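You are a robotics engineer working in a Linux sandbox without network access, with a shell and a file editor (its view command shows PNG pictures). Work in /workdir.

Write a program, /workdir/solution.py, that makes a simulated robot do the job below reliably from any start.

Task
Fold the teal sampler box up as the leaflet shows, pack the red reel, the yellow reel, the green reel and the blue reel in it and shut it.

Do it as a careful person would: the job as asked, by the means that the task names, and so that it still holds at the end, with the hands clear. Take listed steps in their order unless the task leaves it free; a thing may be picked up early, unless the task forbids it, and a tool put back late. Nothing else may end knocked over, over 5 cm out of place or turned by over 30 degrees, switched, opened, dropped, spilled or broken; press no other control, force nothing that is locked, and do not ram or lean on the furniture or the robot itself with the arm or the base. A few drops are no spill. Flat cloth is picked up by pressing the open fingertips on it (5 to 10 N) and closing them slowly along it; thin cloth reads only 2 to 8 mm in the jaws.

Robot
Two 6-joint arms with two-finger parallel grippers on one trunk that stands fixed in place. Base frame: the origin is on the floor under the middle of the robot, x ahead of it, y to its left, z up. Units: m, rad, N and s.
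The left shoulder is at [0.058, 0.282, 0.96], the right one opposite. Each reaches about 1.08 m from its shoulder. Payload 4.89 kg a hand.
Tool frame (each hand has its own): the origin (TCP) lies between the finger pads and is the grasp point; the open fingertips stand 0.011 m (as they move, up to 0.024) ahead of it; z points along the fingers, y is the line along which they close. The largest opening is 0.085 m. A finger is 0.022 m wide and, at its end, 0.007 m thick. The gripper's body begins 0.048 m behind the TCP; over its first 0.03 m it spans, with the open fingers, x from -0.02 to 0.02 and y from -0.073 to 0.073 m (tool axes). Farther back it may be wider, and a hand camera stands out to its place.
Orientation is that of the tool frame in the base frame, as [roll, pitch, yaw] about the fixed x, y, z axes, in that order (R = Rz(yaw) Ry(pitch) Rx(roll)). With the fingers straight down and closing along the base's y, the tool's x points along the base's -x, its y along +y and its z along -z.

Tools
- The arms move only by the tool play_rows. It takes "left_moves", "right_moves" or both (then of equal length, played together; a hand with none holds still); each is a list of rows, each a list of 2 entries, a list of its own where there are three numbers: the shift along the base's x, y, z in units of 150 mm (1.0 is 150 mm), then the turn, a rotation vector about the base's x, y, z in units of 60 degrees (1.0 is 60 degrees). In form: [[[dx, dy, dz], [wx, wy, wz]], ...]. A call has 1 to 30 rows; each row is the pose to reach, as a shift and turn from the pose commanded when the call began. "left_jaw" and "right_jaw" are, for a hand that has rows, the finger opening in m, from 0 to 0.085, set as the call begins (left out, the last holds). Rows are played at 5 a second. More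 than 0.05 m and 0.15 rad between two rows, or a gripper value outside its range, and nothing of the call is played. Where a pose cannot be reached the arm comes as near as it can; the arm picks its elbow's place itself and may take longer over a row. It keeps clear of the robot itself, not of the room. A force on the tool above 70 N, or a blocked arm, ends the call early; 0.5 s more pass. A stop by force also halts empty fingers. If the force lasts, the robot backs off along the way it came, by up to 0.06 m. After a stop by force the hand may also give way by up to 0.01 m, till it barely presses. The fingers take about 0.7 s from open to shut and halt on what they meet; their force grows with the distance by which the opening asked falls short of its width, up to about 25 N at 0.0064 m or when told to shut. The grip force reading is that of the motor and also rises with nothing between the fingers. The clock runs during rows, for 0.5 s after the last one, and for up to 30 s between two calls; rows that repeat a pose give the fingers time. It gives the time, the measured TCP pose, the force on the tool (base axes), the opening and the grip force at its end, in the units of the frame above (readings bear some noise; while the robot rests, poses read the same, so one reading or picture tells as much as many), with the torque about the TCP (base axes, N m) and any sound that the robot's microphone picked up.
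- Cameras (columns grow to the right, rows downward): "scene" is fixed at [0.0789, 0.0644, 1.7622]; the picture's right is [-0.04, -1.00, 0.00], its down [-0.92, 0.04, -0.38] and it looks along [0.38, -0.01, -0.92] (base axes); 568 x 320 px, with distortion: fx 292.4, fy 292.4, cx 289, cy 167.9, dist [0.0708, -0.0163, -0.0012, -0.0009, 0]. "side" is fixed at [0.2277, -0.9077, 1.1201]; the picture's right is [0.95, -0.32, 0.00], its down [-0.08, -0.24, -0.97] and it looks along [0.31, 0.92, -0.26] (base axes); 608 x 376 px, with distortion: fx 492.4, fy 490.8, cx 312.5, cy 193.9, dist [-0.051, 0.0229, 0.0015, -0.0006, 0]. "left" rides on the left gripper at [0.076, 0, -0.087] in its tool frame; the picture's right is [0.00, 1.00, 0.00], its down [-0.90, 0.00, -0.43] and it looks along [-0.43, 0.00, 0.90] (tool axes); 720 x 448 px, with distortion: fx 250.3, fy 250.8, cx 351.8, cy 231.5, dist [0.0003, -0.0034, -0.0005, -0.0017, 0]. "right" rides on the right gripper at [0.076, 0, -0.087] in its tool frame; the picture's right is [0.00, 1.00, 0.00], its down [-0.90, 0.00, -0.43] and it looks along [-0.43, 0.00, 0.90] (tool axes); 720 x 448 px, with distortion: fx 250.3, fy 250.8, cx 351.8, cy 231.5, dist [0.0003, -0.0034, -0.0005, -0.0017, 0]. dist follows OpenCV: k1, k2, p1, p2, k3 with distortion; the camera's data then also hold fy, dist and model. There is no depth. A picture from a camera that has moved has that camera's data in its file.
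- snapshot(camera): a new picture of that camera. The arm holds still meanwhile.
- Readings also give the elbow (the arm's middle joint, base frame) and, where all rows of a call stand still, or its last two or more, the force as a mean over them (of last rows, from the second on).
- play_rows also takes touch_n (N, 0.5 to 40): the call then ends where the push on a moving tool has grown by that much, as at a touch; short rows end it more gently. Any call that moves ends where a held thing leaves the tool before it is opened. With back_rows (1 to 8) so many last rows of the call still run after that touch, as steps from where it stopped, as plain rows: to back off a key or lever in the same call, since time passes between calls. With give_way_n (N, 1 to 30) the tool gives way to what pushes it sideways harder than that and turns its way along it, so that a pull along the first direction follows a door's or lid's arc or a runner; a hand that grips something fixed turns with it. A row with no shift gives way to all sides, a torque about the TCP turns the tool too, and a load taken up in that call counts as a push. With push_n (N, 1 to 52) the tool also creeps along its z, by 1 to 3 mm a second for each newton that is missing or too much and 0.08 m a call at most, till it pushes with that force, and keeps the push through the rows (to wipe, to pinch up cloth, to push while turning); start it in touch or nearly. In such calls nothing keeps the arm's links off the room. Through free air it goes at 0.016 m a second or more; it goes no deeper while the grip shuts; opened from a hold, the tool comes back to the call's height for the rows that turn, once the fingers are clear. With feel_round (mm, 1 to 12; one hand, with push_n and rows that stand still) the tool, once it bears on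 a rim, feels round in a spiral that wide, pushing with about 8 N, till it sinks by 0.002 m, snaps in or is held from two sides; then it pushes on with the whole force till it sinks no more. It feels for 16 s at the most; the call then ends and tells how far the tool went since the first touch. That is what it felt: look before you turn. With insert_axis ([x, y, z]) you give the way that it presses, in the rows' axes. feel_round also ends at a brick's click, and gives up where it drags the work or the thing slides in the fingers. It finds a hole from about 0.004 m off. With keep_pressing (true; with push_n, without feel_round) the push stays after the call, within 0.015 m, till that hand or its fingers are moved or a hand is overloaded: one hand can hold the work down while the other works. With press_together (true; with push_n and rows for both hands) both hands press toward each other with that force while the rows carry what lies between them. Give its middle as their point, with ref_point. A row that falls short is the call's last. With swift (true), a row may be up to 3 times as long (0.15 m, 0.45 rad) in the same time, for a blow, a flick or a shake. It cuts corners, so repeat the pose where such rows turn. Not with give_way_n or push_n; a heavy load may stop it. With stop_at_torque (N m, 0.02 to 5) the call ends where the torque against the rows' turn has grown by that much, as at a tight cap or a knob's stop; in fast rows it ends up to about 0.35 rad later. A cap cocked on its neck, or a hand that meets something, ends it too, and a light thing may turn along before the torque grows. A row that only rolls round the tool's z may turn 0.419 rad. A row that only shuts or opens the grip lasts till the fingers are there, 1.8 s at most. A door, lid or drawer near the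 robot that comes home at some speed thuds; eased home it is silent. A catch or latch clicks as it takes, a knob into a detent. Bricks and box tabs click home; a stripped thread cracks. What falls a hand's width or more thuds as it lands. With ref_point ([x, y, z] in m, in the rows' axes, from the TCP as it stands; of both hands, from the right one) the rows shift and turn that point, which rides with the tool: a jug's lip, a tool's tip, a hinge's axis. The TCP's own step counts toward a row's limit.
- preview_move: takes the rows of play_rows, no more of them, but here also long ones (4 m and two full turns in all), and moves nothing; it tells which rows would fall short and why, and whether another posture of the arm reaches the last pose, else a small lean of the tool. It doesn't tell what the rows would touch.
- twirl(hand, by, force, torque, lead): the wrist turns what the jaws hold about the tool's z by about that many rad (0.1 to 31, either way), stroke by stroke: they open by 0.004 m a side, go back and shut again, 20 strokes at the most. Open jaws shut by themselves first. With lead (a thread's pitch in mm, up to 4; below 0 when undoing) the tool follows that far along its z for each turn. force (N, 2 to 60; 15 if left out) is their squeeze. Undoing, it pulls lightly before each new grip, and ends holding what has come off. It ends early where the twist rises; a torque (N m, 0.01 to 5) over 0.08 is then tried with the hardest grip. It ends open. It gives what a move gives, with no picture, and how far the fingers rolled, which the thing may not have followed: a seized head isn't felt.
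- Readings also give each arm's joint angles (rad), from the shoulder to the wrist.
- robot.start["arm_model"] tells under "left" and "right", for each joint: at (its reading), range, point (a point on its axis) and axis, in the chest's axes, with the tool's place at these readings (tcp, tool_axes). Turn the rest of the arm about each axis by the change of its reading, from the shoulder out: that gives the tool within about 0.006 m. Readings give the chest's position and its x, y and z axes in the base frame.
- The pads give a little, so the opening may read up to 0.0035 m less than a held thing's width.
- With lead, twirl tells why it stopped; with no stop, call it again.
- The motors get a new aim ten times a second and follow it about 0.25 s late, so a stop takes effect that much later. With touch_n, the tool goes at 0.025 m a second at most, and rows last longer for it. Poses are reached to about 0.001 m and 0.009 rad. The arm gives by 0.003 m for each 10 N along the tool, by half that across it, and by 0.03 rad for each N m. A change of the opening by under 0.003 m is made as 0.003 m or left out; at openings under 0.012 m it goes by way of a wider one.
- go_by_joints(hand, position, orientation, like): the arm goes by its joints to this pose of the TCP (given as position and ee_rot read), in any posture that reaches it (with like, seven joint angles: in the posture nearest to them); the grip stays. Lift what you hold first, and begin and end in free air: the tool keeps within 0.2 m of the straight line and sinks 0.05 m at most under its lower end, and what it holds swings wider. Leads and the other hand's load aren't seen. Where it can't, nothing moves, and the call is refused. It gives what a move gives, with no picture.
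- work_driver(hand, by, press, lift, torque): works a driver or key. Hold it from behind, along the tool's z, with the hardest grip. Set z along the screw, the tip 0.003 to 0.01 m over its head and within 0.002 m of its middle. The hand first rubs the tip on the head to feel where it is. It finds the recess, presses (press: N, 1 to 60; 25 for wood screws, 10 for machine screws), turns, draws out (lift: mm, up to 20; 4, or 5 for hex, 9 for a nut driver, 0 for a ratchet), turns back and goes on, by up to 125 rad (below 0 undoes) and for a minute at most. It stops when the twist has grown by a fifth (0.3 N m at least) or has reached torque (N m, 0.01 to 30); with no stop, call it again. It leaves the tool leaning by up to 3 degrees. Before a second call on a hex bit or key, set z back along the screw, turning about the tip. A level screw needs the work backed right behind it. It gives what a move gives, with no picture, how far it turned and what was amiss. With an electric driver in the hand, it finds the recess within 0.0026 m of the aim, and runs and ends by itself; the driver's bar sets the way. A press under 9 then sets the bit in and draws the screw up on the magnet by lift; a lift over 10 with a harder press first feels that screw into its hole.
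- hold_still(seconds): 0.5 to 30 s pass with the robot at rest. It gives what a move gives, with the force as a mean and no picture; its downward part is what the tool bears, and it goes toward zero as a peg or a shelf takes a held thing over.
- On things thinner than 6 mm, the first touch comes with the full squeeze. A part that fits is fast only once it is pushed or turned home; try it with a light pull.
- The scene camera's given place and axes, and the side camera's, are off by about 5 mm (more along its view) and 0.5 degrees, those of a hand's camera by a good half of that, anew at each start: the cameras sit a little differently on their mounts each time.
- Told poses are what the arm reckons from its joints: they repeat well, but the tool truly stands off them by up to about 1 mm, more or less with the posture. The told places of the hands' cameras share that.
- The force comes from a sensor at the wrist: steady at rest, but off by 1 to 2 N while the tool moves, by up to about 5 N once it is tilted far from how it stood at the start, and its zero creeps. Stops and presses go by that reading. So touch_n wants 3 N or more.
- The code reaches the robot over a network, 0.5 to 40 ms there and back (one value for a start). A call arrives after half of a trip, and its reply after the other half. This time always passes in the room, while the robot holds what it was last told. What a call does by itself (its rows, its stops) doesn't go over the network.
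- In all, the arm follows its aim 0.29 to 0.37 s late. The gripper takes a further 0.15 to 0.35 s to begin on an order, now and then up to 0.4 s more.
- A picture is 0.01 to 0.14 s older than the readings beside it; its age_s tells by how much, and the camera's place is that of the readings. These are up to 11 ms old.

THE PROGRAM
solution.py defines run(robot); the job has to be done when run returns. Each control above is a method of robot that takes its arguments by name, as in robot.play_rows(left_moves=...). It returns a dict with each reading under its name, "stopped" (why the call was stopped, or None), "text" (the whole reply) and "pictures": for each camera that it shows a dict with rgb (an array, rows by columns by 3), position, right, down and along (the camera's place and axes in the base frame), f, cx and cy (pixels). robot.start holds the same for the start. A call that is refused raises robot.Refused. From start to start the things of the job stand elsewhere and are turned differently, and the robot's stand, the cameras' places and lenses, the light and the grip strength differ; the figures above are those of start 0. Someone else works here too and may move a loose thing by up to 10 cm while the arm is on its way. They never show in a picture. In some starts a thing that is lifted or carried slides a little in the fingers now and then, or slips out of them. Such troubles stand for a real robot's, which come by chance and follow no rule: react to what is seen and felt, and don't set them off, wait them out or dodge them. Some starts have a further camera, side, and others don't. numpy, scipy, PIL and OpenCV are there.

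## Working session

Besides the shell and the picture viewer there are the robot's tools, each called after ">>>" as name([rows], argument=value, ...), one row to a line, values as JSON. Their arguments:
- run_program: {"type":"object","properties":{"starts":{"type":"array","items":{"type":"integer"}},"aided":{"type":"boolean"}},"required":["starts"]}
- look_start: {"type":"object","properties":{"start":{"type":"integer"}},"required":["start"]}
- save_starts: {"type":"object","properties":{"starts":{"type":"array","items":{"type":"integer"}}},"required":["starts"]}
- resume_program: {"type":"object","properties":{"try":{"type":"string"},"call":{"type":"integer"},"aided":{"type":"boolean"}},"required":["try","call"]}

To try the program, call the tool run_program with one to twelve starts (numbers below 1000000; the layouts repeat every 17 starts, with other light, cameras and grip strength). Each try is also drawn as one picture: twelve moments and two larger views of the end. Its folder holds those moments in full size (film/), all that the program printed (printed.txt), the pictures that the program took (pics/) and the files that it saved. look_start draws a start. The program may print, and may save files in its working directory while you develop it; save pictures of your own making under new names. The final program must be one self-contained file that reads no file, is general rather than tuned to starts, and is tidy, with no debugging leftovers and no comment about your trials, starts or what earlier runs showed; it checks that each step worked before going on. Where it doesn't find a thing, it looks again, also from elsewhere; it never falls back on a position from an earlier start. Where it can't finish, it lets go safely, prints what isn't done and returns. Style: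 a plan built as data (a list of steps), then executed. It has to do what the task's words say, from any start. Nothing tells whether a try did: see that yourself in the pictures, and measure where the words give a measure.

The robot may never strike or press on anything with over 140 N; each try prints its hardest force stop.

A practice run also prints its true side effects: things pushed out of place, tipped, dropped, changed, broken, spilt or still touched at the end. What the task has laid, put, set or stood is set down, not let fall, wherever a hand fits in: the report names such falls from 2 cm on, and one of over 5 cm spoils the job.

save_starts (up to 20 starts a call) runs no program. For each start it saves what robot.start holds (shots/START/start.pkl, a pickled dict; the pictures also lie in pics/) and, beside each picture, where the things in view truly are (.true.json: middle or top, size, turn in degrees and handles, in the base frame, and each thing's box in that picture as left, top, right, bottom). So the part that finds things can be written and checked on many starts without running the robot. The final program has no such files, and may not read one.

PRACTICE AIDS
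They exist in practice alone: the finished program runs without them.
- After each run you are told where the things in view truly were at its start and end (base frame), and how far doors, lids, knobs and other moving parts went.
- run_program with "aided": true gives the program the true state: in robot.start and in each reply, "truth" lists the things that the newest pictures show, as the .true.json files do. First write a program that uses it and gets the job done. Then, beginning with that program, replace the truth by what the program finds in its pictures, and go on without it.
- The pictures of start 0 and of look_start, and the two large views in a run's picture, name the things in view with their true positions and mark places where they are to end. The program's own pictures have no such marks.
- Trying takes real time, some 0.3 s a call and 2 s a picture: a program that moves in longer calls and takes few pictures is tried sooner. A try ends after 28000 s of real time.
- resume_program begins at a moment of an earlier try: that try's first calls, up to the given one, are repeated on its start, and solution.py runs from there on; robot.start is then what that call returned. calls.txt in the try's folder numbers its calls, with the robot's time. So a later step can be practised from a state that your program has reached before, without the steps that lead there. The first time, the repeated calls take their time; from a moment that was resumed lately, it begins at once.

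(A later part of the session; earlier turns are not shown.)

```bash
cd /workdir && cat src/d_job.py
```

```text
# ------------------------------------------------------------- the workplace

class Bench:
    """The robot at its table, with what it knows of the box, the reels and the room around them."""

    def __init__(self, robot):
        self.robot, self.arms = robot, Arms(robot)
        self.mounts = {hand: np.zeros(6) for hand in HANDS}
        self.box, self.borders, self.views = None, [], []
        self.reels, self.tops, self.packed = {}, [], {}
        self.latched = False

    def pose(self, hand, u, v, w, lean=(0, 0), camera=None):
        """A fingertip pose given in the box's axes; the camera points outward unless told otherwise."""
        axes = self.box.axes()[:2]
        return self.box.to_base((u, v, w)), tool_turn((camera or (SIGN[hand], 0)) @ axes, lean @ axes)

    def hold_down(self, hand, place, lean, force, toward=(0, 0)):
        """Press a leaning finger on the card. The arm gives, and strays forward as it does, so aim deep and short."""
        depth = force / 2.6
        tip, turn = self.pose(hand, *np.add(place, toward), CARD + 3 - depth, lean)
        self.go({hand: [(tip - (0.2 * depth, 0, 0), turn)]}, step=4)

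    def tip(self, hand):
        return self.box.from_base(self.arms.pose(hand)[0])

    def force(self, hand):
        return self.box.axes() @ self.arms.force(hand)

    def above(self, hand, w):
        """The hand's pose, raised to at least this height."""
        place, turn = self.arms.pose(hand)
        return place + UP * max(0, w - self.tip(hand)[2]), turn

    def go(self, paths, **options):
        """Follow the paths; raises Failed if something is in the way."""
        stopped = self.arms.move(paths, **options)
        if stopped:
            raise Failed(stopped)

    def touch(self, paths):
        """Follow the paths slowly till a hand meets something; tells whether one did."""
        return bool(self.arms.move(paths, step=5, touch_n=4))

    def grip(self, hand, opening, pose=None):
        """Open or shut the fingers, their tips staying in place; gives the opening reached."""
        self.arms.move({hand: [pose or self.arms.pose(hand)]}, jaws={hand: opening}, rest=4)
        return self.arms.opening(hand)

    def rise(self, w, hands=HANDS):
        for _ in range(3):
            if min(self.tip(hand)[2] for hand in hands) > w - 3:
                return
            self.arms.move({hand: [self.above(hand, w)] for hand in hands}, step=25)

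    def snapshots(self, *cameras):
        return [View(camera, self.robot.snapshot(camera=camera)["pictures"][camera], self.mounts,
                     self.arms.opening(camera) if camera in HANDS else 0) for camera in cameras]

    def hover(self, poses, height=70):
        """Lift the hands to this height, take them to the poses with shut fingers, and look from there."""
        self.go({hand: [self.above(hand, height), pose] for hand, pose in poses.items()},
                jaws=dict.fromkeys(poses, 0), rest=2)
        self.arms.settle()
        self.views = self.snapshots(*poses)
        return self.views

    def overview(self, middle, w, outward):
        """Look down on a place with both hands, their cameras outward or toward the robot."""
        apart = 85 if outward else 115
        return self.hover({hand: (at_height(middle - (0, side * apart), self.box.table + w),
                                  tool_turn((0, -side, 0) if outward else (-1, 0, 0), (0, 0, 0)))
                           for hand, side in SIGN.items()}, w)

    def steady_panels(self):
        """The panels whose edges show, and whose place on the box is sure."""
        def flat(name):
            return name is None or self.box.angles[name] == 0 and flat(PANELS[name].parent)

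        names = [name for name in PANELS if flat(name) and name not in ("floor", "front wall", "wall top", "back wall")]
        return names + ["floor", "wall top", "left side", "right side"] * self.latched

    def locate(self, guess):
        """Fit the box to the newest views, from near this pose; tells whether it is there."""
        best, most = self.box.pose, 0
        for reaches in ((8, 3, 1), (16, 8, 3, 1), (28, 16, 8, 3, 1)):
            self.box.pose = guess
            across, along = fit_box(self.box, self.views, self.steady_panels(), reaches)
            if across >= 48 and along >= 22 and across + along > 1.1 * most:
                best, most = self.box.pose, across + along
        self.box.pose = best
        return most > 0

    def look(self, v=0):
        """Find the box and the reels by it from close above; if it isn't where it was, from farther off."""
        self.hover({hand: self.pose(hand, 85 * side, v, 125) for hand, side in SIGN.items()})
        others = [(0, 0), (-60, 60), (-60, -60)]
        found = self.locate(self.box.pose)
        while not found and others:
            self.overview(self.box.to_base((0, 30, 0))[:2] + others.pop(0), 215, True)
            headings = self.box.pose[2] + np.arange(-45, 46, 3)
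            found = self.locate(search_box(self.views, [self.box.table], headings, self.box.angles)[1].pose)
        if not found:
            raise Failed("the box isn't to be seen")
        self.spot_reels(self.views, self.box.to_base((0, 59, 0))[:2], 300)

    def spot_reels(self, views, middle, reach):
        """Note the reels that stand within reach of a place; gives the colours made out."""
        height = self.box.table + REEL_HEIGHT
        self.tops = find_reel_tops(views, height, middle - reach, middle + reach)
        best = {}
        for top in self.tops:
            share, colour = max((share, colour) for colour, share in thread_shares(views, top, height).items())
            if share > best.get(colour, 0.12):
                best[colour], self.reels[colour] = share, top
        return set(best)

    def intrusion(self, points, gap, margins):
        """By how much points come nearer than gap to a reel, or than the margins to the table's borders."""
        points = np.asarray(points)[..., :2]
        reels = [REEL_RADIUS + gap - np.linalg.norm(points - reel, axis=-1)
                 for reel in [*self.reels.values(), *self.tops]]
        borders = [points @ way - distance + margin for (way, distance), margin in zip(self.borders, margins)]
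        return np.maximum(np.max(reels + borders, 0), 0)

    def outline(self, count):
        """Points along the rims of all panels as they stand now, in the base frame."""
        rims = [self.box.folded(name, at_height(np.linspace(a, b, count), CARD))
                for name, panel in PANELS.items() for a, b in zip(panel.outline, np.roll(panel.outline, 1, 0))]
        return self.box.to_base(np.concatenate(rims))


def survey(bench, attempt):
    """Find the blank, the reels, the table's height and borders, and how the hands' cameras sit."""
    def out_of_view(hand):
        place, turn = bench.arms.pose(hand)
        return [(place + UP * 40, turn), (at_height((500, -SIGN[hand] * (350 + 60 * attempt)), place[2] + 60), turn)]

    if attempt:
        bench.go({hand: out_of_view(hand) for hand in HANDS})
    scene = bench.snapshots("scene")
    score, box = search_box(scene, range(600, 901, 50))
    if score < 0.45:
        raise Failed("the flat blank isn't to be seen")
    bench.box = box
    views = bench.overview(box.to_base((0, 59, 0))[:2] + (10, 0), 275, False)
    bench.box = box = search_box(views + scene, box.table + np.arange(-75, 101, 25))[1]
    views = views + bench.overview(box.to_base((0, 59, 0))[:2] - (20, 0), 225, True)
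    bench.box = box = search_box(views, box.table + np.arange(-36, 49, 12))[1]
    if min(fit_box(box, views, bench.steady_panels(), (14, 8, 4, 2), mounts=True, table=True)) < 100:
        raise Failed("the pictures don't agree about the blank")

    aside = bench.pose("left", -130, 0, 125)
    bench.go({"left": [aside], "right": [bench.pose("right", 0, 0, 60), bench.pose("right", 0, 0, 18)]})
    touched = bench.touch({"right": [bench.pose("right", 0, 0, w) for w in np.arange(17, -12, -1.5)]})
    box.table += bench.tip("right")[2] - CARD
    if not touched:
        raise Failed("the blank isn't at the height where it was seen")
    fit_box(box, views, bench.steady_panels(), (6, 2, 1), mounts=True)
    bench.borders = [find_border(views, box, heading) for heading in (-90, 180, 0)]
    bench.spot_reels(views, box.to_base((0, 59, 0))[:2], 380)
    bench.look()


# ------------------------------------------------------------------- folding

Fold = namedtuple("Fold", "hand half spots lean overbend seconds rests")
Fold.__doc__ = """How a panel that lies flat is folded up.

The hand works with shut fingers, half as thick as given, at one of the spots; each is
a place on the crease and the place where the other hand, leaning as given, holds the
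card down. Card springs back, so the panel is held at the overbend angle for some
seconds, after which it has to rest within the given range.
"""

FOLDS = {
    "inner wall": Fold("right", 6, [((12, -123), (-42, 25))], (-20, 0), None, None, None),
    "flap": Fold("right", 5.5, [((u + 8, 250), (u - 5, 145)) for u in (0, -25, 25)], (-20, -12), 128, 0, (55, 74)),
    **{hand + " side": Fold(hand, 11, [((81.5 * side, v), (-25 * side, v)) for v in (0, -15, 15, -30, 30, -45, 45)],
                            (-15 * side, 0), 158, 6, (82, 96)) for hand, side in SIGN.items()},
    **{hand + " wing": Fold(hand, 11, [((77 * side, v), (-25 * side, v - 10)) for v in (196, 184, 208, 172, 220)],
                            (-15 * side, 0), 174, 2, (90, 104)) for hand, side in SIGN.items()},
}


def spot_costs(bench, name, shifts):
    """How cramped each of a fold's spots would be with the box shifted like this."""
    fold, panel, costs = FOLDS[name], PANELS[name], []
    for rank, (crease, holder) in enumerate(fold.spots):
        finger = bench.box.to_base((*(crease + panel.out * (panel.length + 4 + fold.half)), 0))[:2] + shifts
        holder = bench.box.to_base((*holder, 0))[:2] + shifts
        costs.append(bench.intrusion(finger, 22, (-100, 15, 38)) + bench.intrusion(holder, 0, (20, 20, 0)) + 0.3 * rank)
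    return np.array(costs)


def slide(bench, shift):
    """Draw the box over the table with a finger on its floor."""
    way = bench.box.axes()[:2, :2] @ (shift + 2.5 * unit(shift))
    hand = "right" if way[0] > 0 else "left"
    side = SIGN[hand]

    def finger(share, w):
        return bench.pose(hand, *(share * way - (10 * side, 0)), w, (15 * side, 0))

    bench.go({OTHER[hand]: [bench.pose(OTHER[hand], -190 * side, 0, 125)], hand: [finger(0, 70), finger(0, 10)]})
    bench.go({hand: [finger(0, w) for w in (6, 4, 2.5, 1.5, 1.5)] + [finger(1, 1.5)] * 3 + [finger(1, 10)]}, step=6)
    bench.box.pose = bench.box.pose + (*shift, 0)


def make_room(bench, attempt, names, v):
    """Slide the box to where these folds have the table under them and room for the fingers."""
    shifts = grid((-120, -120), (121, 121), 5).reshape(-1, 2)
    outline = bench.outline(6)[::2, None, :2]
    floor = bench.box.to_base(at_height(PANELS["floor"].outline, 0))[:, None, :2]
    cost = (sum(spot_costs(bench, name, shifts).min(0) for name in names)
            + bench.intrusion(outline + shifts, 6, (-100, -100, 10)).max(0)
            + bench.intrusion(outline + shifts / 2, 0, (-100, -100, 0)).max(0)
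            + 0.5 * bench.intrusion(floor + shifts, 0, (0, 5, 0)).max(0))
    best = np.argmin(cost + 0.04 * np.linalg.norm(shifts, axis=1))
    if cost[len(cost) // 2] - cost[best] < 4:
        return
    goal = bench.box.pose[:2] + shifts[best]
    for _ in range(4):
        shift = goal - bench.box.pose[:2]
        if np.linalg.norm(shift) < 5:
            return
        slide(bench, shift * min(1, 70 / np.linalg.norm(shift)))
        bench.look(v)
    raise Failed("the box doesn't slide")


class Stroke:
    """The poses of a fold's two hands at its roomiest spot, and the moves that all folds share."""

    def __init__(self, bench, name):
        self.bench, self.fold, self.panel = bench, FOLDS[name], PANELS[name]
        self.hand, self.other, self.length = self.fold.hand, OTHER[self.fold.hand], self.panel.length
        self.crease, self.held = self.fold.spots[np.argmin(spot_costs(bench, name, 0))]

    def at(self, out, w):
        """The finger with its near face this far out from the crease."""
        return self.bench.pose(self.hand, *(self.crease + self.panel.out * (out + self.fold.half)), w)

    def on(self, angle, radius, lower=0):
        """The finger with its corner on the underside of the panel, when that is folded by this angle."""
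        c, s = cos_sin(angle)
        return self.at(radius * c + CARD / 2 * s, CARD / 2 * (1 - c) + radius * s - lower)

    def holder(self, w):
        return self.bench.pose(self.other, *self.held, w, self.fold.lean)

    def push(self):
        return self.bench.force(self.hand)[:2] @ self.panel.out

    def set_down(self):
        """Set the finger on the table beside the panel's edge and hold the card down; gives the finger's height."""
        bench, out = self.bench, self.length + 4
        bench.go({self.hand: [self.at(out, 75), self.at(out, 40)], self.other: [self.holder(75), self.holder(40)]})
        bench.touch({self.hand: [self.at(out, w) for w in (5, 3, 2, 1, 0, -1, -2, -3)], self.other: [self.holder(11)]})
        w = bench.tip(self.hand)[2]
        if w > 2:
            raise Failed("something is under the fingers")
        bench.hold_down(self.other, self.held, self.fold.lean, 40, 1.5 * self.panel.out)
        return w

    def pry(self, w, push, top):
        """Press against the flat panel's edge and take it up to the top angle by friction, so that it stays ajar."""
        bench, radius = self.bench, self.length - push / 3
        # The finger must stay down on the table; the farther the arm is stretched, the more it gives.
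        low = w - np.interp(bench.arms.stretch(self.hand), (320, 520), (0.3, 2))
        bench.go({self.hand: [self.at(self.length + 3, low), self.at(self.length, low)]}, step=0.8)
        for _ in range(3):
            bench.go({self.hand: [self.at(radius, low)]}, step=0.8, rest=2)
            missing = push - self.push()
            radius -= np.clip(missing / 3, -2, 3)
            if missing < 5:
                break
        bench.go({self.hand: [self.on(angle, radius, np.interp(angle, (0, 20), (-min(low, w - 0.8), 0.8 - w)))
                              for angle in (0, 0, *range(5, top + 1, 5))]})
        lifted = np.linalg.norm(bench.force(self.hand)) > 2.5
        bench.go({self.hand: [self.on(top - 15, self.length - 2), self.on(top - 35, self.length + 4),
                              self.at(self.length + 4, 14), self.at(self.length + 3, 2.5)]}, step=12)
        if not lifted:
            raise Failed("the card's edge slipped off the finger")


def measure(bench, name, low=0, high=130):
    """Read a panel's angle off the newest views."""
    angle = best_angles(bench.box, bench.views, [name], [{name: angle} for angle in range(low, high)])[name]
< truncated lines 292-428 >
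....latched:
        raise Failed("the tabs didn't click home")
    bench.box.angles.update({"front wall": 89.4, "wall top": 80, "inner wall": 99})
    bench.look(100)


def on_lid(back, lid, along, inward):
    """(v, w) of a point along the lid and inward of it, with the back wall and the lid at these angles."""
    angles = {"back wall": back, "lid": lid}
    return Box(0, 0, 0, 0).folded("lid", np.array([0, PANELS["lid"].crease[1] + along, CARD / 2 + inward]), angles)[1:]


def raise_back(bench, attempt):
    """Take the lid by its right wing and swing it up, which creases the back wall."""
    facing = bench.box.facing

    def tongs(angle, lean, off=0):
        c, s = cos_sin(lean)
        v, w = on_lid(angle, 0, 80, 24)
        tip, turn = bench.pose("right", 76, v + (10 - off) * s, w - (10 - off) * c, (0, -lean), (0, -facing))
        wing_slant = np.radians(-5 * facing) * np.array([0, *cos_sin(angle)]) @ bench.box.axes()
        return tip, Rotation.from_rotvec(wing_slant) * turn

    def holder(w):
        return bench.pose("left", -15, 10, w, (-20, -10))

    bench.go({"left": [holder(125), holder(70), holder(12)], "right": [tongs(0, 0, 110), tongs(0, 0, 55), tongs(0, 0)]},
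             jaws={"right": 50}, step=25)
    bench.hold_down("left", (-15, 10), (-20, -10), 27)
    if not 1 < bench.grip("right", 0, tongs(0, 0)) < 7:
        raise Failed("the wing isn't between the fingers")
    bench.box.angles.update({"back wall": 34, "lid": 5})
    bench.go({"right": [tongs(angle, angle / 2) for angle in range(10, 91, 10)]}, step=25, rest=3)
    bench.go({"right": [tongs(angle, 45) for angle in (80, 70, 60)]}, step=25)
    held = bench.arms.opening("right") > 1
    bench.grip("right", 40, tongs(60, 45))
    for _ in range(2):
        if not bench.arms.move({"right": [tongs(60, 45, 65)]}):
            break
    bench.look(-30)
    if not held:
        raise Failed("the wing slipped out of the fingers")


# ------------------------------------------------------------------- packing

SLOTS = {"red": (33, -23), "yellow": (33, 32), "green": (-33, -23), "blue": (-33, 32)}
CARRY_HEIGHT, REEL_JAW, GRIP_DEPTH = 80, 58, 7


def obstacles(bench, colour):
    """Points on what a hand has to keep off while it handles this reel."""
    table = bench.box.table
    rim = REEL_RADIUS * np.stack(cos_sin(np.arange(0, 360, 20)), -1)
    others = {**bench.reels, **{name: bench.box.to_base((*place, 0))[:2] for name, place in bench.packed.items()}}
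    points = [at_height(place + rim, table + REEL_HEIGHT + CARD) for name, place in others.items() if name != colour]
    way, distance = bench.borders[-1]
    line = np.arange(-500, 500, 15)[:, None] * way[::-1] * (1, -1)
    points += [at_height(line + way * (distance + 0.4 * w), table + w) for w in range(0, 200, 25)]
    return np.concatenate(points + [bench.outline(16)])


def roomiest_way(points, tips, headings, enough):
    """Of these headings of the hand's camera, the first that keeps the hand enough off the points at all the tips."""
    ways = [np.array([*cos_sin(heading), 0]) for heading in headings]
    gaps = [min(hand_gap(points, tip, way, REEL_JAW) for tip in tips) for way in ways]
    return ways[np.argmax(np.minimum(gaps, enough))]


def seek_reel(bench, colour):
    """Look for a reel from several sides, where it was last and around the box; gives its middle and its axis."""
    box = bench.box.pose[:2]
    near = bench.reels.get(colour, box + (0, 150))
    for place in (0.7 * near + 0.3 * box, box + (0, 200), box + (-100, 0), box + (120, 0)):
        place[0] = np.clip(place[0], 330, bench.borders[-1][1] - 50)
        views = bench.overview(place - (30, 0), 160, True) + bench.overview(place + (40, 0), 160, False)
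        cover, middle, axis = fit_reel(views, colour, bench.box.table, place - 220, place + 220)
        if colour in bench.spot_reels(views, place, 300) and cover < 0.25:
            return at_height(bench.reels[colour], bench.box.table + (CARD + REEL_HEIGHT) / 2), UP
        if cover > 0.1:
            bench.reels[colour] = middle[:2]
            return middle, axis
    raise Failed("the reel isn't to be seen")


def top_near(views, middle, reach):
    """The middle of the standing reel that the views show within reach of this one; None if there is none."""
    tops = find_reel_tops(views, middle[2] + REEL_HEIGHT / 2, middle[:2] - 50, middle[:2] + 50)
    return next((at_height(top, middle[2]) for top in tops if np.linalg.norm(top - middle[:2]) < reach), None)


def take_reel(bench, attempt, colour):
    """Grip a reel and lift it to beside the box. Gives the hand, and the lean at which it will stand the reel up."""
    box, arms = bench.box, bench.arms
    if attempt or colour not in bench.reels:
        middle, axis = seek_reel(bench, colour)
    else:
        middle, axis = at_height(bench.reels[colour], box.table + REEL_HEIGHT / 2), UP
    u, v, w = box.from_base(middle)
    hand = "left" if u < 90 else "right"
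    side, other, height = SIGN[hand], OTHER[hand], max(CARRY_HEIGHT, w + 35)
    above = box.to_base((u, v, height))
    gate = box.to_base((side * max(abs(u), 150), 20, height)) if v > 20 and abs(u) > 90 else above

    standing = axis[2] > 0.94
    if standing:
        headings = -side * np.roll([135, 45, 155, 115, 65, 180, 90], -attempt)
    else:
        bearing = -side * np.degrees(np.arctan2(axis[1], axis[0]))
        headings = -side * ((bearing + np.array([0, 90]) - 50) % 180 + 50)
    way = roomiest_way(obstacles(bench, colour), [middle - UP * GRIP_DEPTH, *np.linspace(gate, above, 5)], headings,
                       10 if standing else 0)
    tilt = 0 if standing or abs(unit(axis[:2]) @ way[:2]) < 0.7 else np.degrees(np.arctan2(axis @ way, axis[2]))
    tilt += 180 * (tilt < -75)
    lean = np.clip(tilt, -30, 15)
    turn = tool_turn(way, lean * way)
    start = bench.above(hand, height + 12)[0]
    aside = bench.pose(other, -side * 230, -30, max(125, bench.tip(other)[2]))
    bench.go({hand: [(at_height(gate[:2], start[2]), turn), (above, turn)], other: [aside]},
             jaws={hand: REEL_JAW}, rest=2)
    if standing:
        middle = top_near(bench.snapshots(hand), middle, 20)
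        if middle is None:
            raise Failed("the reel has been moved")

    tip = middle + turn.apply(UP * (GRIP_DEPTH if standing else 12))
    bench.go({hand: [(tip + UP * (31 if standing else 45), turn)]})
    held = not bench.touch({hand: [(tip, turn)]}) or arms.pose(hand)[0][2] < middle[2]
    held = held and 27 < bench.grip(hand, 20) < 52
    if not held:
        bench.grip(hand, REEL_JAW)
    lost = arms.move({hand: [bench.above(hand, height), (gate, turn)]}, step=25)
    if not held or lost or arms.opening(hand) < 27:
        raise Failed("the reel slipped out of the fingers" if held else "the reel isn't in the fingers")
    return hand, np.clip(lean - tilt, -35, 15)


def pack_reel(bench, attempt, colour):
    """Take a reel from above and stand it in its quarter of the box, or as near to that as there is room."""
    box, arms = bench.box, bench.arms
    bench.packed.pop(colour, None)
    hand, lean = take_reel(bench, attempt, colour)
    spots = grid((-37, -27), (38, 39), 1).reshape(-1, 2)
    crowding = sum(np.maximum(50 - np.linalg.norm(spots - place, axis=1), 0) for place in bench.packed.values())
    slot = box.to_base(at_height(spots[np.argmin(np.linalg.norm(spots - SLOTS[colour], axis=1) + 9 * crowding)],
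                                 CARD + REEL_HEIGHT / 2))
    tip, toward_robot = slot - UP * GRIP_DEPTH, box.pose[2] + 180 * (box.facing > 0)
    way = roomiest_way(obstacles(bench, colour), [tip], toward_robot + np.array([0, -12, 12, -24, 24]), 5)
    turn = tool_turn(way, lean * way)
    bench.reels[colour] = (arms.pose(hand)[0] + slot)[:2] / 2
    if arms.move({hand: [(np.append(tip[:2], arms.pose(hand)[0][2]), turn)]}, step=25) or arms.opening(hand) < 27:
        raise Failed("the reel slipped out of the fingers")
    bench.touch({hand: [(tip + UP * w, turn) for w in (6, 4, 2, 1, 0, -1, -2, -3, -4)]})
    bench.grip(hand, REEL_JAW - 4)
    bench.reels[colour] = slot[:2]
    bench.rise(CARRY_HEIGHT, [hand])
    middle = top_near(bench.snapshots(hand), slot, 10)
    if middle is None:
        raise Failed("the reel doesn't stand in its place")
    bench.packed[colour] = box.from_base(middle)[:2]


def check_reels(bench, attempt):
    """Make sure that all four reels still stand in the box, clear of where the wings and the flap go."""
    if not attempt:
        bench.look(-30)
    views = bench.hover({hand: bench.pose(hand, 75 * side, 0, 125, camera=(0, -bench.box.facing))
                         for hand, side in SIGN.items()})
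    for colour in COLOURS:
        place = bench.box.to_base((*bench.packed.get(colour, SLOTS[colour]), CARD + REEL_HEIGHT / 2))
        middle = top_near(views, place, 15)
        if middle is None or np.any(np.abs(bench.box.from_base(middle)[:2] - (0, 7)) > (48, 41)):
            pack_reel(bench, attempt + 1, colour)
            raise Failed(f"the {colour} reel had to be set again")


# ------------------------------------------------------------------ shutting

def tuck_flap(bench):
    """Swing the lid over and bend its flap into the box. The left finger holds the box, then backs it.

    The lid's crease, as long as it is fresh, is stiff enough to take the back wall upright with it.
    """
    box = bench.box
    creased = box.angles["lid"] > 20

    def holder(w):
        return bench.pose("left", -25, -70, w, (-18, -18), (0, -1))

    def backing(u, v, w):
        return bench.pose("left", u, v, w, (-15, 8))

    def finger(v, w, lean=(12, 0)):
        return bench.pose("right", 15, v, w, lean, (0, -box.facing))

    def by_ridge(slope, v=1, w=2, back=77 if creased else 90):
        back = min(back, slope - 8)
        return finger(*on_lid(back, slope - back, PANELS["lid"].length, 0) + (v, w))

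    def on_flap(lid, flap, along=15):
        point = at_height(PANELS["flap"].crease + (0, along), 0)
        _, v, w = box.folded("flap", point, {"back wall": 90, "lid": lid, "flap": flap})
        return finger(v - 10.6, w - 2.8, (0, -15))

    def gently(path, step):
        bench.go({"right": path}, step=step)
        if np.linalg.norm(bench.force("right")) > 12:
            raise Failed("the lid catches on something")

    start = on_lid(box.angles["back wall"], box.angles["lid"], PANELS["lid"].length, 0) + (35, -30)
    bench.go({"left": [holder(125), holder(80), holder(54)],
              "right": [bench.above("right", 215), finger(start[0], 215), finger(*start)]}, step=45)
    bench.go({"left": [holder(39)]}, step=3)
    box.angles.update({"back wall": 50, "lid": 40})
    gently([by_ridge(slope, 12.5, -20) for slope in (48, 58, 68, 78, 90) if not creased] + [by_ridge(102, 14, -15)], 25)
    gently([by_ridge(110, 16, -10), by_ridge(120, 15, -4)], 20)
    gently([by_ridge(127, 10), by_ridge(132), by_ridge(136)], 20)
    bench.go({"left": [holder(56)]}, step=15)
    bench.go({"left": [backing(-150, -70, 80), backing(-150, 120, 80), backing(15, 120, 60), backing(15, 105, 37)],
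              "right": [by_ridge(145), by_ridge(152)]})
    bench.go({"left": [backing(15, 92, 37), backing(15, 82, 37)],
              "right": [by_ridge(152), by_ridge(152, back=90)]}, step=6)
    rest = box.angles["flap"] - 4
    bending = [on_flap(66.5, flap) for flap in np.linspace(rest, 103, 4)]
    gently([by_ridge(156, back=90), on_flap(66, rest, 0), *bending], 5)
    gently([on_flap(72, 108), *[on_flap(79, 110)] * 4], 4)
    if bench.force("right")[1] > -1.5:
        raise Failed("the flap slipped off the finger")
    bench.go({"right": [finger(-71, 50, (0, -15)), finger(-71, 44, (0, -15))]}, step=3)


def shut_lid(bench, attempt):
    """Tuck the flap in, press the lid down flush with the walls, and see that it stays so."""
    def finger(u, v, w):
        return bench.pose("left", u, v, w, (-25, 12))

    tuck_flap(bench)
    bench.go({"left": [finger(15, 92, 42), finger(0, 90, 65), finger(-45, -10, 85)]}, step=25)
    bench.go({"left": [finger(-45, -10, 62)]}, step=8)
    turn = bench.arms.pose("right")[1]
    way_out = bench.box.to_base([(15, -72, 52), (15, -85, 55), (40, -100, 90)])
    bench.go({"right": [(place, turn) for place in way_out]}, step=15)
    bench.go({"left": [finger(-45, -10, 53)]}, step=4, rest=10)
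    bench.go({"left": [finger(-45, -10, 75)]}, step=10)
    angle, agreement = lid_angle(bench.box, bench.overview(bench.box.pose[:2] + (50, 0), 170, False))
    if agreement < 0.55 or not 88 < angle < 96:
        raise Failed("the lid doesn't stay shut")


# ------------------------------------------------------------------ the plan

Step = namedtuple("Step", "what action arguments tries", defaults=((), 3))

PLAN = [
    Step("find the blank", survey),
    Step("make room for the walls", make_room, (("left side", "right side", "inner wall"), 0)),
    Step("fold the right side up", fold_up, ("right side", 0)),
    Step("fold the left side up", fold_up, ("left side", 0)),
    Step("fold the left ears in", fold_ears, ("left",)),
    Step("fold the right ears in", fold_ears, ("right",)),
    Step("fold the front wall up and lock it", fold_front),
    Step("make room for the lid", make_room, (("left wing", "right wing", "flap"), 100)),
    Step("crease the right wing", fold_up, ("right wing", 130)),
    Step("crease the left wing", fold_up, ("left wing", 130)),
    Step("crease the flap", fold_up, ("flap", 130)),
    Step("fold the back wall up", raise_back),
    *(Step(f"pack the {colour} reel", pack_reel, (colour,), 8) for colour in COLOURS),
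    Step("check the reels", check_reels, (), 5),
    Step("shut the lid", shut_lid),
]


def let_go(bench):
    """Set down or release whatever a hand holds, and lift both hands clear."""
    arms = bench.arms
    for hand in HANDS:
        opening = arms.opening(hand)
        if opening > arms.jaw[hand] + 1.5:
            if opening > 30:
                place, turn = arms.pose(hand)
                bench.touch({hand: [(place - UP * bench.tip(hand)[2], turn)]})
            bench.grip(hand, min(opening + 14, 85))
    if bench.box:
        bench.rise(max(CARRY_HEIGHT, bench.outline(2)[:, 2].max() - bench.box.table + 25))


def carry_out(bench, step):
    """Try a step till its checks pass; gives what was last amiss if they never do."""
    for attempt in range(step.tries):
        try:
            if attempt and bench.borders:
                bench.look(-30)
            return step.action(bench, attempt, *step.arguments)
        except (Failed, bench.robot.Refused) as trouble:
            amiss = str(trouble)
            print(f"{step.what}: {amiss}")
            let_go(bench)
    return amiss


def run(robot):
    bench = Bench(robot)
    for index, step in enumerate(PLAN):
        if carry_out(bench, step):
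            print("Not done: " + "; ".join(rest.what for rest in PLAN[index:]) + ".")
            return
    print("The box is folded, packed and shut.")
```

```bash
cd /workdir && sed -n 286,432p src/d_job.py
```

```text
            raise Failed("the card's edge slipped off the finger")


def measure(bench, name, low=0, high=130):
    """Read a panel's angle off the newest views."""
    angle = best_angles(bench.box, bench.views, [name], [{name: angle} for angle in range(low, high)])[name]
    bench.box.angles[name] = angle if angle > 2 else 0
    return angle


def fold_up(bench, attempt, name, v):
    """Crease a side, a wing or the flap so that it stands up by itself."""
    if attempt:
        make_room(bench, attempt, [name], v)
    stroke, angle = Stroke(bench, name), bench.box.angles[name]
    fold, length = stroke.fold, stroke.length
    low, high = fold.rests
    w = stroke.set_down()
    if angle < 12:
        bench.box.angles[name] = 1
        stroke.pry(w, 17 + 2 * attempt, 55)
    again = angle > 60
    overbend = min(fold.overbend + 4 * again, 175)
    path = [stroke.at(length - 5, 2.5), *(stroke.on(angle, length - 1, length / 3) for angle in (35, 50, 70)),
            *(stroke.on(angle, length - 9) for angle in np.linspace(90, overbend, 5))]
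    bench.box.angles[name] = 90
    bench.go({fold.hand: path}, step=8)
    if fold.seconds + again:
        bench.arms.wait(fold.seconds + again * attempt)
    bench.go({fold.hand: [stroke.on(overbend - 20, length - 6), stroke.on(overbend - 50, length + 7)]}, step=12)
    bench.look(v)
    if not low <= measure(bench, name) <= high:
        raise Failed(f"it rests at {bench.box.angles[name]:.0f} degrees")


def fold_ears(bench, attempt, hand):
    """Crease the two ears of a side inward, then set that side upright again."""
    side, other, angles = SIGN[hand], OTHER[hand], bench.box.angles
    ears = {hand + " front ear": (-1, 158), hand + " back ear": (1, 166)}

    def finger(u, v, w):
        # Beside the ear that is nearer to the robot, the wrist leans away from the shoulder.
        lean = np.interp(u, (65, 110), (0, 12)) * (v * bench.box.facing < -60)
        return bench.pose(hand, side * u, v, w, (0, lean * bench.box.facing))

    def holder(w):
        return bench.pose(other, -side * 38, 0, w, (-side * 20, 0))

    def behind(end, angle, w=8):
        c, s = cos_sin(angle)
        return finger(82 - 38 * s + 1.5 * c + 11 * np.clip(3 * c, -1, 1),
                      end * (68.5 + 38 * c + 1.5 * s + 7 * np.clip(3 * s, -1, 1)), w)

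    bench.go({hand: [finger(122, -100, 70)], other: [holder(70), holder(12)]})
    bench.hold_down(other, (-side * 38, 0), (-side * 20, 0), 22)
    for name, (end, overbend) in ears.items():
        if angles[name] < 70:
            u, v = min(((122, 100), (122, 110), (117, 94), (110, 86)),
                       key=lambda spot: bench.intrusion(finger(spot[0], end * spot[1], 0)[0], 16, (-200,)))
            bench.go({hand: [finger(u, end * v, 65), finger(u, end * v, 40)]}, step=30)
            if bench.arms.move({hand: [finger(u, end * v, 8)]}, step=5, touch_n=10):
                raise Failed("something is under the fingers")
            overbend = min(overbend + 6 * attempt, 174)
            bench.go({hand: [behind(end, angle) for angle in np.linspace(0, overbend, 12)]}, step=14, rest=2)
            bench.go({hand: [behind(end, overbend - 30), behind(end, overbend - 35, 65)]}, step=25)
    bench.go({hand: [finger(115, 0, 65)] + [finger(u, 0, 37) for u in (115, 103, 90, 90, 90, 110)]})
    bench.look()
    upright = measure(bench, hand + " side", 60, 110)
    turned = [measure(bench, name, -30) for name in ears]
    if not (84 <= upright <= 96 and 70 <= min(turned) and max(turned) <= 100):
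        raise Failed(f"the side rests at {upright:.0f} degrees, its ears at {turned[0]:.0f} and {turned[1]:.0f}")


def roll_front(bench, attempt):
    """Raise the front wall with the right finger, which then keeps it up; gives that finger's way out.

    Fresh creases are stiff: rolling the inner wall over the ears takes the front wall along.
    Once they have been folded, the front wall itself is pushed up and held by its top.
    """
    def finger(v, w, lean=0):
        return bench.pose("right", 30, v, w, (min(lean, 10), lean))

    stroke, angles = Stroke(bench, "inner wall"), bench.box.angles
    if attempt:
        angles.update(best_angles(bench.box, bench.views, ["front wall", "inner wall"], [
            {"front wall": front, "wall top": bend / 3, "inner wall": bend / 1.5}
            for front in range(0, 76, 4) for bend in range(0, 121, 4)]))
    raised, bent = angles["front wall"], angles["wall top"] + angles["inner wall"]
    w = stroke.set_down()
    if raised > 20 and bent > 70:
        upward = [(-140, 4), (-116, 16), (-100, 28), (-80, 42), (-79, 51), (-70, 50), (-69, 47)]
        bench.go({"right": [finger(*place) for place in upward]}, step=8)
        return []
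    angles["inner wall"] = 45
    if raised + bent < 14:
        stroke.pry(w, 16 + 2 * attempt, 75)
    rising = [(-166, 3), (-162, 14), (-156, 27), (-147, 39), (-136, 50), (-119, 63), (-96, 76), (-68, 83), (-48, 77)]
    over = [finger(-36, 64), finger(-29, 50), finger(-30, 38, 5)]
    bench.go({"right": [bench.pose("right", 12, v, w) for v, w in rising] + over}, step=10, rest=2)
    if bench.force("right")[2] < 1.5:
        raise Failed("the front wall hasn't come up")
    bench.go({"right": [finger(-36, 29, 10), finger(-41, 20, 15), *(finger(-43, w, 15) for w in (10, 6, 2, -1)),
                        finger(-42, -4, 15)]}, step=8)
    return [finger(-35, 30, 15), finger(-40, 62, 5)]


def fold_front(bench, attempt):
    """Fold the double front wall, pinch it together and press on it till its tabs click into the floor."""
    arms = bench.arms
    clicks = arms.clicks + 2

    def on_wall(v, depth):
        return bench.pose("right", 30, v + 2.5 - 0.12 * max(depth, 0) * bench.box.facing, 51 - depth, (10, 0))

    def tongs(v, w):
        return bench.pose("left", -35, v, w, (-12, 0))

    def press(v, opening, depth):
        arms.move({"left": [tongs(v, 6)], "right": [on_wall(v, depth)]}, jaws={"left": opening}, step=4, rest=4)

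    way_out = roll_front(bench, attempt)
    bench.rise(70, ["left"])
    bench.go({"left": [tongs(-62, 70)] * 3 + [tongs(-62, 12), tongs(-62, 7)]}, jaws={"left": 42}, step=25)
    for w in (6, 5, 4):
        if bench.grip("left", 0, tongs(-67.5, w)) < 14:
            break
        bench.grip("left", 30, tongs(-64, w))
    if not 6 < arms.opening("left") < 14:
        bench.grip("left", 50)
        bench.rise(90, ["left"])
        raise Failed("the double wall isn't between the fingers")
    v = bench.tip("left")[1]
    bench.go({"right": [*way_out, on_wall(v, -9)]}, step=20)
    bench.go({"right": [on_wall(v, 9)]}, step=4, rest=2)
    # A hard pinch brings the tabs over their slots; only a light one lets the inner wall slide down.
    for opening, depth in ((7, 11), (0, 8), (6, 14), (0, 8), (8.5, 15), (0, 8), (5, 18), (12, 18)):
        if arms.clicks < clicks:
            press(v, opening, depth)
    press(v, 12, 17)
    bench.grip("left", 40, tongs(v, 10))
    bench.rise(70)
    bench.latched = arms.clicks >= clicks
    if not bench.latched:
        raise Failed("the tabs didn't click home")
    bench.box.angles.update({"front wall": 89.4, "wall top": 80, "inner wall": 99})
    bench.look(100)
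```

```bash
cd /workdir && cat src/b_see.py
```

```text
def cut_points(name, spacing=4):
    """Points along a panel's cut edges on the flat blank, and the way out of the panel at each."""
    panel, points, outward = PANELS[name], [], []
    for cut in panel.cuts:
        for a, b in zip(cut, cut[1:]):
            length = np.linalg.norm(b - a)
            way = (b - a) / length
            normal = np.array([way[1], -way[0]])
            normal *= np.sign(normal @ (a - panel.outline.mean(0)))
            for distance in np.arange(3, length - 2.9, spacing):
                points.append(a + way * distance)
                outward.append(normal)
    return np.reshape(points, (-1, 2)), np.reshape(outward, (-1, 2))


CUTS = {name: cut_points(name) for name in PANELS}


def face_edges(box, view, names, angles=None):
    """The edges of those faces of the panels which the view sees.

    Gives points in the box's axes, their pixels, the way out across the edge in the
    picture, and how many pixels a millimetre of the face spans that way.
    """
    parts = []
    for name in names:
        middle, out = at_height(CUTS[name][0], CARD / 2), at_height(CUTS[name][1], 0)
        marks = np.stack([middle, middle + UP, middle + out, middle + np.cross(out, UP)])
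        parts.append(box.folded(name, marks, angles))
    middle, *neighbours = np.concatenate(parts, 1)
    upward, outward, lengthwise = neighbours - middle
    points = middle + upward * CARD / 2 * np.sign(np.sum((box.from_base(view.place) - middle) * upward, 1))[:, None]
    pixels, beyond, along = view.project(box.to_base([points, points + outward, points + lengthwise]))
    normal = (along - pixels)[:, ::-1] * (1, -1) / (np.linalg.norm(along - pixels, axis=1)[:, None] + 1e-9)
    spread = np.sum(normal * (beyond - pixels), 1)
    return points, pixels, normal * np.sign(spread)[:, None], np.abs(spread)


def covered(box, view, pixels):
    """Which of these pixels the box fills."""
    shape = np.zeros(view.rgb.shape[:2], np.uint8)
    for name, panel in PANELS.items():
        corners = view.project(box.to_base(box.folded(name, at_height(panel.outline, CARD / 2))))
        cv2.fillPoly(shape, [np.round(corners).astype(np.int32)], 1)
    return cv2.remap(shape, pixels[None].astype(np.float32), None, cv2.INTER_NEAREST)[0] > 0


def match_edges(box, view, names, reach):
    """Pair points on the panels' edges with the pixels, within reach mm, where the teal ends."""
    points, pixels, normal, spread = face_edges(box, view, names)
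    span = np.maximum(2.5, reach * spread)
    offsets = np.arange(-np.ceil(span.max()) - 3, np.ceil(span.max()) + 3.1, 0.5)
    colours = view.at_pixels(pixels[:, None] + offsets[:, None] * normal[:, None])
    teal, lead = tealness(colours), colours @ np.array([-1, 0.5, 0.5])
    drop = lead[:, 2:-6] - lead[:, 6:-2]
    offsets = offsets[4:-4]
    likely = ((teal[:, :-8] > 0.6) & (teal[:, 8:] < 0.4) & (colours[:, 8:].max(-1) > 30)
              & (np.abs(offsets) <= span[:, None]))
    best = np.clip(np.argmax(drop * likely, 1), 1, len(offsets) - 2)
    each = np.arange(len(points))
    before, peak, after = (drop[each, best + k] for k in (-1, 0, 1))
    found = offsets[best] + 0.25 * np.clip((after - before) / np.maximum(2 * peak - before - after, 1e-3), -2, 2)
    # A cut edge is brown and shows against anything; a crease only shows against the table.
    cut = np.repeat([name not in ("floor", "wall top") for name in names], [len(CUTS[name][0]) for name in names])
    good = likely[each, best] & (peak > 6) & (spread > 0.15) & (cut | ~covered(box, view, pixels + 4 * normal))
    return points[good], (pixels + found[:, None] * normal)[good], normal[good]


def fit_box(box, views, names, reaches=(6, 2.5, 1), mounts=False, table=False):
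    """Move the box, and if asked the cameras' mounts and the table's height, onto the edges seen.

    Gives how many edge points agree with the result across u and across v.
    """
    known = views[0].mounts
    for reach in reaches:
        matches = [match_edges(box, view, names, reach) for view in views]
        start = np.concatenate([box.pose, [0]] + [known[hand] for hand in HANDS if mounts])

        def misses(x):
            lift = UP * x[3] * table
            trial = dict(zip(HANDS, x[4:].reshape(-1, 6)))
            return np.concatenate([
                np.sum((view.project(box.to_base(points, x[:3]) + lift, trial.get(view.camera)) - pixels) * normal, 1)
                for view, (points, pixels, normal) in zip(views, matches)])

        def cost(x):
            width = max(0.5, reach / 3)
            miss = misses(x)
            soft = np.sign(miss) * width * np.sqrt(np.log1p((miss / width) ** 2))
            return np.concatenate([soft, 0.05 * (x - start)[:4], (x[4:].reshape(-1, 2, 3) / [[3], [0.3]]).ravel()])

        x = start + least_squares(lambda change: cost(start + change), 0 * start, method="lm", max_nfev=300).x
        agreeing = np.abs(misses(x)) < 1
        box.pose, box.table = x[:3], box.table + x[3] * table
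        known.update(zip(HANDS, x[4:].reshape(-1, 6)))
    shifted = [np.abs(misses(np.concatenate([x[:2] + axis[:2], x[2:3], [0], x[4:]]))
                      - misses(np.concatenate([x[:3], [0], x[4:]]))) for axis in box.axes()[:2]]
    return np.sum(agreeing & (shifted[0] > shifted[1])), np.sum(agreeing & (shifted[0] <= shifted[1]))


def best_angles(box, views, names, candidates):
    """Of these sets of angles, the one at which the panels' edges best match those in the views."""
    scores, counts = 0, 15
    for view in views:
        _, pixels, normal, spread = map(np.stack, zip(*(face_edges(box, view, names, angles) for angles in candidates)))
        inside, outside = view.at_pixels(pixels - 1.6 * normal), view.at_pixels(pixels + 1.6 * normal)
        seen = (inside.max(-1) > 0) & (outside.max(-1) > 0)
        change = np.log((outside + 10) / (inside + 10))
        browner = np.clip((change[..., 0] - change[..., 2]) / 0.6, 0, 1)
        contrast = np.minimum(np.abs(change).max(-1) / 0.4, 1)
        scores += np.sum(seen * tealness(inside) * (3 * browner + contrast) / 4 * np.minimum(0.5 + 2 * spread, 1), 1)
        counts += seen.sum(1)
    return candidates[np.argmax(scores / counts)]


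def lid_angle(box, views):
    """The lid's angle at which two views agree best about its print, and how well, up to 1."""
    face = at_height(grid((-68, 128), (68, 240), 1.5), 0)
    best = (0, 0)
    for angle in np.arange(60, 100, 0.5):
        points = box.to_base(box.folded("lid", face, {"back wall": 89, "lid": angle}))
        shades = [view.at_points(points).sum(-1) for view in views]
        seen = ndimage.minimum_filter(np.minimum(*shades), 13) > 0
        if seen.mean() > 0.3:
            details = [(ndimage.uniform_filter(shade, 3) - ndimage.uniform_filter(shade, 13))[seen] for shade in shades]
            best = max(best, (np.corrcoef(details)[0, 1], angle))
    return best[::-1]


def find_border(views, box, heading):
    """The line where all views see the table's wood end, that way from the blank: (way out, distance along it)."""
    middle = box.to_base((0, 59, 0))[:2]
    distances = np.arange(40, 400, 2.0)
    best = (0.15, np.array(cos_sin(heading)), distances[-1])
    for turn in np.arange(-4.5, 4.6, 0.75):
        way = np.array(cos_sin(heading + turn))
        cells = middle + distances[:, None, None] * way + np.arange(-220, 221, 5)[:, None] * way[::-1] * (1, -1)
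        scores, weights = 0, 0.5
        for view in views:
            colours = view.at_points(at_height(cells, box.table))
            plain = ndimage.minimum_filter1d((colours.max(-1) > 0) & (tealness(colours) < 0.1), 9, axis=0)
            inside, outside = np.roll(colours, 1, 0) + 12, np.roll(colours, -1, 0) + 12
            wood = np.roll((colours[..., 0] > 1.15 * colours[..., 2]) & (colours[..., 0] > 45), 3, 0)
            contrast = np.minimum(np.abs(np.log(outside / inside)).max(-1) / 0.15, 1) ** 2
            share = ndimage.maximum_filter1d(np.sum(plain * wood * contrast, 1) / (plain.sum(1) + 5), 3)
            weight = np.minimum(plain.sum(1) / 30, 1)
            scores, weights = scores + weight * np.sqrt(share), weights + weight
        scores = ndimage.gaussian_filter1d(scores / weights, 1)[4:-4] ** 2
        if scores.max() > best[0]:
            best = (scores.max(), way, distances[4 + np.argmax(scores)])
    return best[1], best[2] + middle @ best[1]


def thread_colours(rgb):
    """Which pixels have the colour of each reel's thread."""
    r, g, b = np.moveaxis(rgb + 4, -1, 0)
    return {"red": (g < 0.34 * r) & (b < 0.34 * r) & (r > 25),
            "yellow": (b < 0.32 * g) & (g > 0.4 * r) & (g < 0.97 * r) & (r > 40),
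            "green": (g > 1.1 * r) & (b < 0.66 * g) & (r > 0.3 * g) & (g > 22),
            "blue": (b > 1.45 * g) & (b > 1.7 * r) & (b > 25)}


def ring(inner, outer, step):
    count = int(outer / step) + 1
    radius = np.hypot(*np.mgrid[-count:count + 1, -count:count + 1]) * step
    inside = ((radius >= inner) & (radius <= outer)).astype(np.float32)
    return inside / inside.sum()


def find_reel_tops(views, height, low, high):
    """Places between low and high where a plain wooden disc with a dark hole lies at this height."""
    step = 1.0
    cells = grid(low, high, step)
    total, weights = 0, 1e-9
    for view in views:
        colours = view.at_points(at_height(cells, height))
        shade = colours.min(-1)
        face = cv2.filter2D(shade, -1, ring(8, 18, step)) + 5
        rough = np.sqrt(np.maximum(cv2.filter2D((shade + 5) ** 2, -1, ring(8, 18, step)) - face ** 2, 0))
        score = np.clip((face - cv2.filter2D(shade + 5, -1, ring(0, 3.2, step)) - 1.5 * rough) / face, 0, 1)
        seen = cv2.filter2D(np.float32(colours.max(-1) > 40), -1, ring(8, 18, step)) > 0.97
        drop = view.place[2] - height
        weight = seen * (drop / (np.sum((cells - view.place[:2]) ** 2, -1) + drop ** 2)) ** 2
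        total, weights = total + weight * score, weights + weight
    score = total / weights
    tops = []
    for i, j in np.argwhere((score == ndimage.maximum_filter(score, 31)) & (score > 0.2)):
        near = np.s_[max(i - 3, 0):i + 4, max(j - 3, 0):j + 4]
        weight = np.maximum(score[near] - 0.6 * score[i, j], 0)
        tops.append(np.sum(cells[near] * weight[..., None], (0, 1)) / weight.sum())
    return tops


def thread_shares(views, place, height):
    """For a reel whose top is at this height, the share of its visible side that has each colour."""
    shares, weights = dict.fromkeys(COLOURS, 0.0), 0.5
    for view in views:
        toward = view.place - (*place, height)
        slant = np.hypot(*toward[:2]) / np.linalg.norm(toward)
        around = np.arctan2(toward[1], toward[0]) + np.linspace(-0.7, 0.7, 9)
        rim = place + (REEL_RADIUS - 2) * np.stack([np.cos(around), np.sin(around)], -1)
        colours = view.at_points(np.stack([at_height(rim, height - depth) for depth in range(12, 27, 2)]))
        if slant > 0.22 and colours.max(-1).min() > 0:
            weight = slant * REEL_HEIGHT * view.focal[0] / np.linalg.norm(toward)
            weights += weight
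            for colour, match in thread_colours(colours).items():
                shares[colour] += weight * match.mean()
    return {colour: share / weights for colour, share in shares.items()}


def thread_cover(views, colour, middles, axes):
    """For each pose of a reel: how well, up to 1, its thread matches a patch of this colour in the views."""
    def circles(normals):
        level = unit(np.cross(normals, (0.6, 0.8, 0.1)))[:, None]
        c, s = cos_sin(np.arange(0, 360, 24)[:, None])
        return c * level + s * np.cross(normals[:, None], level)

    outward = np.tile(circles(axes), (1, 5, 1))
    lengthwise = np.repeat(np.arange(-12, 13, 6), 15)[:, None] * axes[:, None]
    points = middles[:, None] + (REEL_RADIUS - 1.5) * outward + lengthwise
    cover = 0
    for view in views:
        toward = unit(view.place - middles)
        area = np.maximum(np.sum(outward * toward[:, None], -1), 0) * np.pi
        colours = view.at_points(points)
        unhidden = (colours.max(-1) > 0) & (tealness(colours) < 0.5)
        around = thread_colours(view.at_points(middles[:, None] + 34 * circles(toward)))[colour]
        cover += np.mean(area * np.where(thread_colours(colours)[colour], 1, -0.4 * unhidden), 1) - 2 * around.mean(1)
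    return cover / len(views)


def fit_reel(views, colour, table, low, high):
    """The best pose between low and high for a reel that may lie in any way: (cover, middle, axis)."""
    cells = np.concatenate([at_height(grid(low, high, 8), table + w) for w in (14, 28, 50)])
    seeds = cells[np.any([thread_colours(view.at_points(cells))[colour] for view in views], 0)]
    if not len(seeds):
        return 0, None, None
    chance = np.random.default_rng(0)
    middles, axes = seeds, 0 * seeds
    for spread, count in ((10, 12000), (7, 3000), (5, 1500), (3, 1000), (2, 600), (1, 600)):
        picks = chance.integers(len(middles), size=count)
        middles = middles[picks] + chance.normal(0, spread, (count, 3))
        middles[:, 2] = np.maximum(middles[:, 2], table + REEL_HEIGHT / 2)
        axes = unit(axes[picks] + chance.normal(0, spread / 20, (count, 3)))
        cover = thread_cover(views, colour, middles, axes)
        best = np.argsort(-cover)[:count // 50]
        middles, axes = middles[best], axes[best]
    return cover.max(), middles[0], axes[0] * np.copysign(1, axes[0, 2])
```

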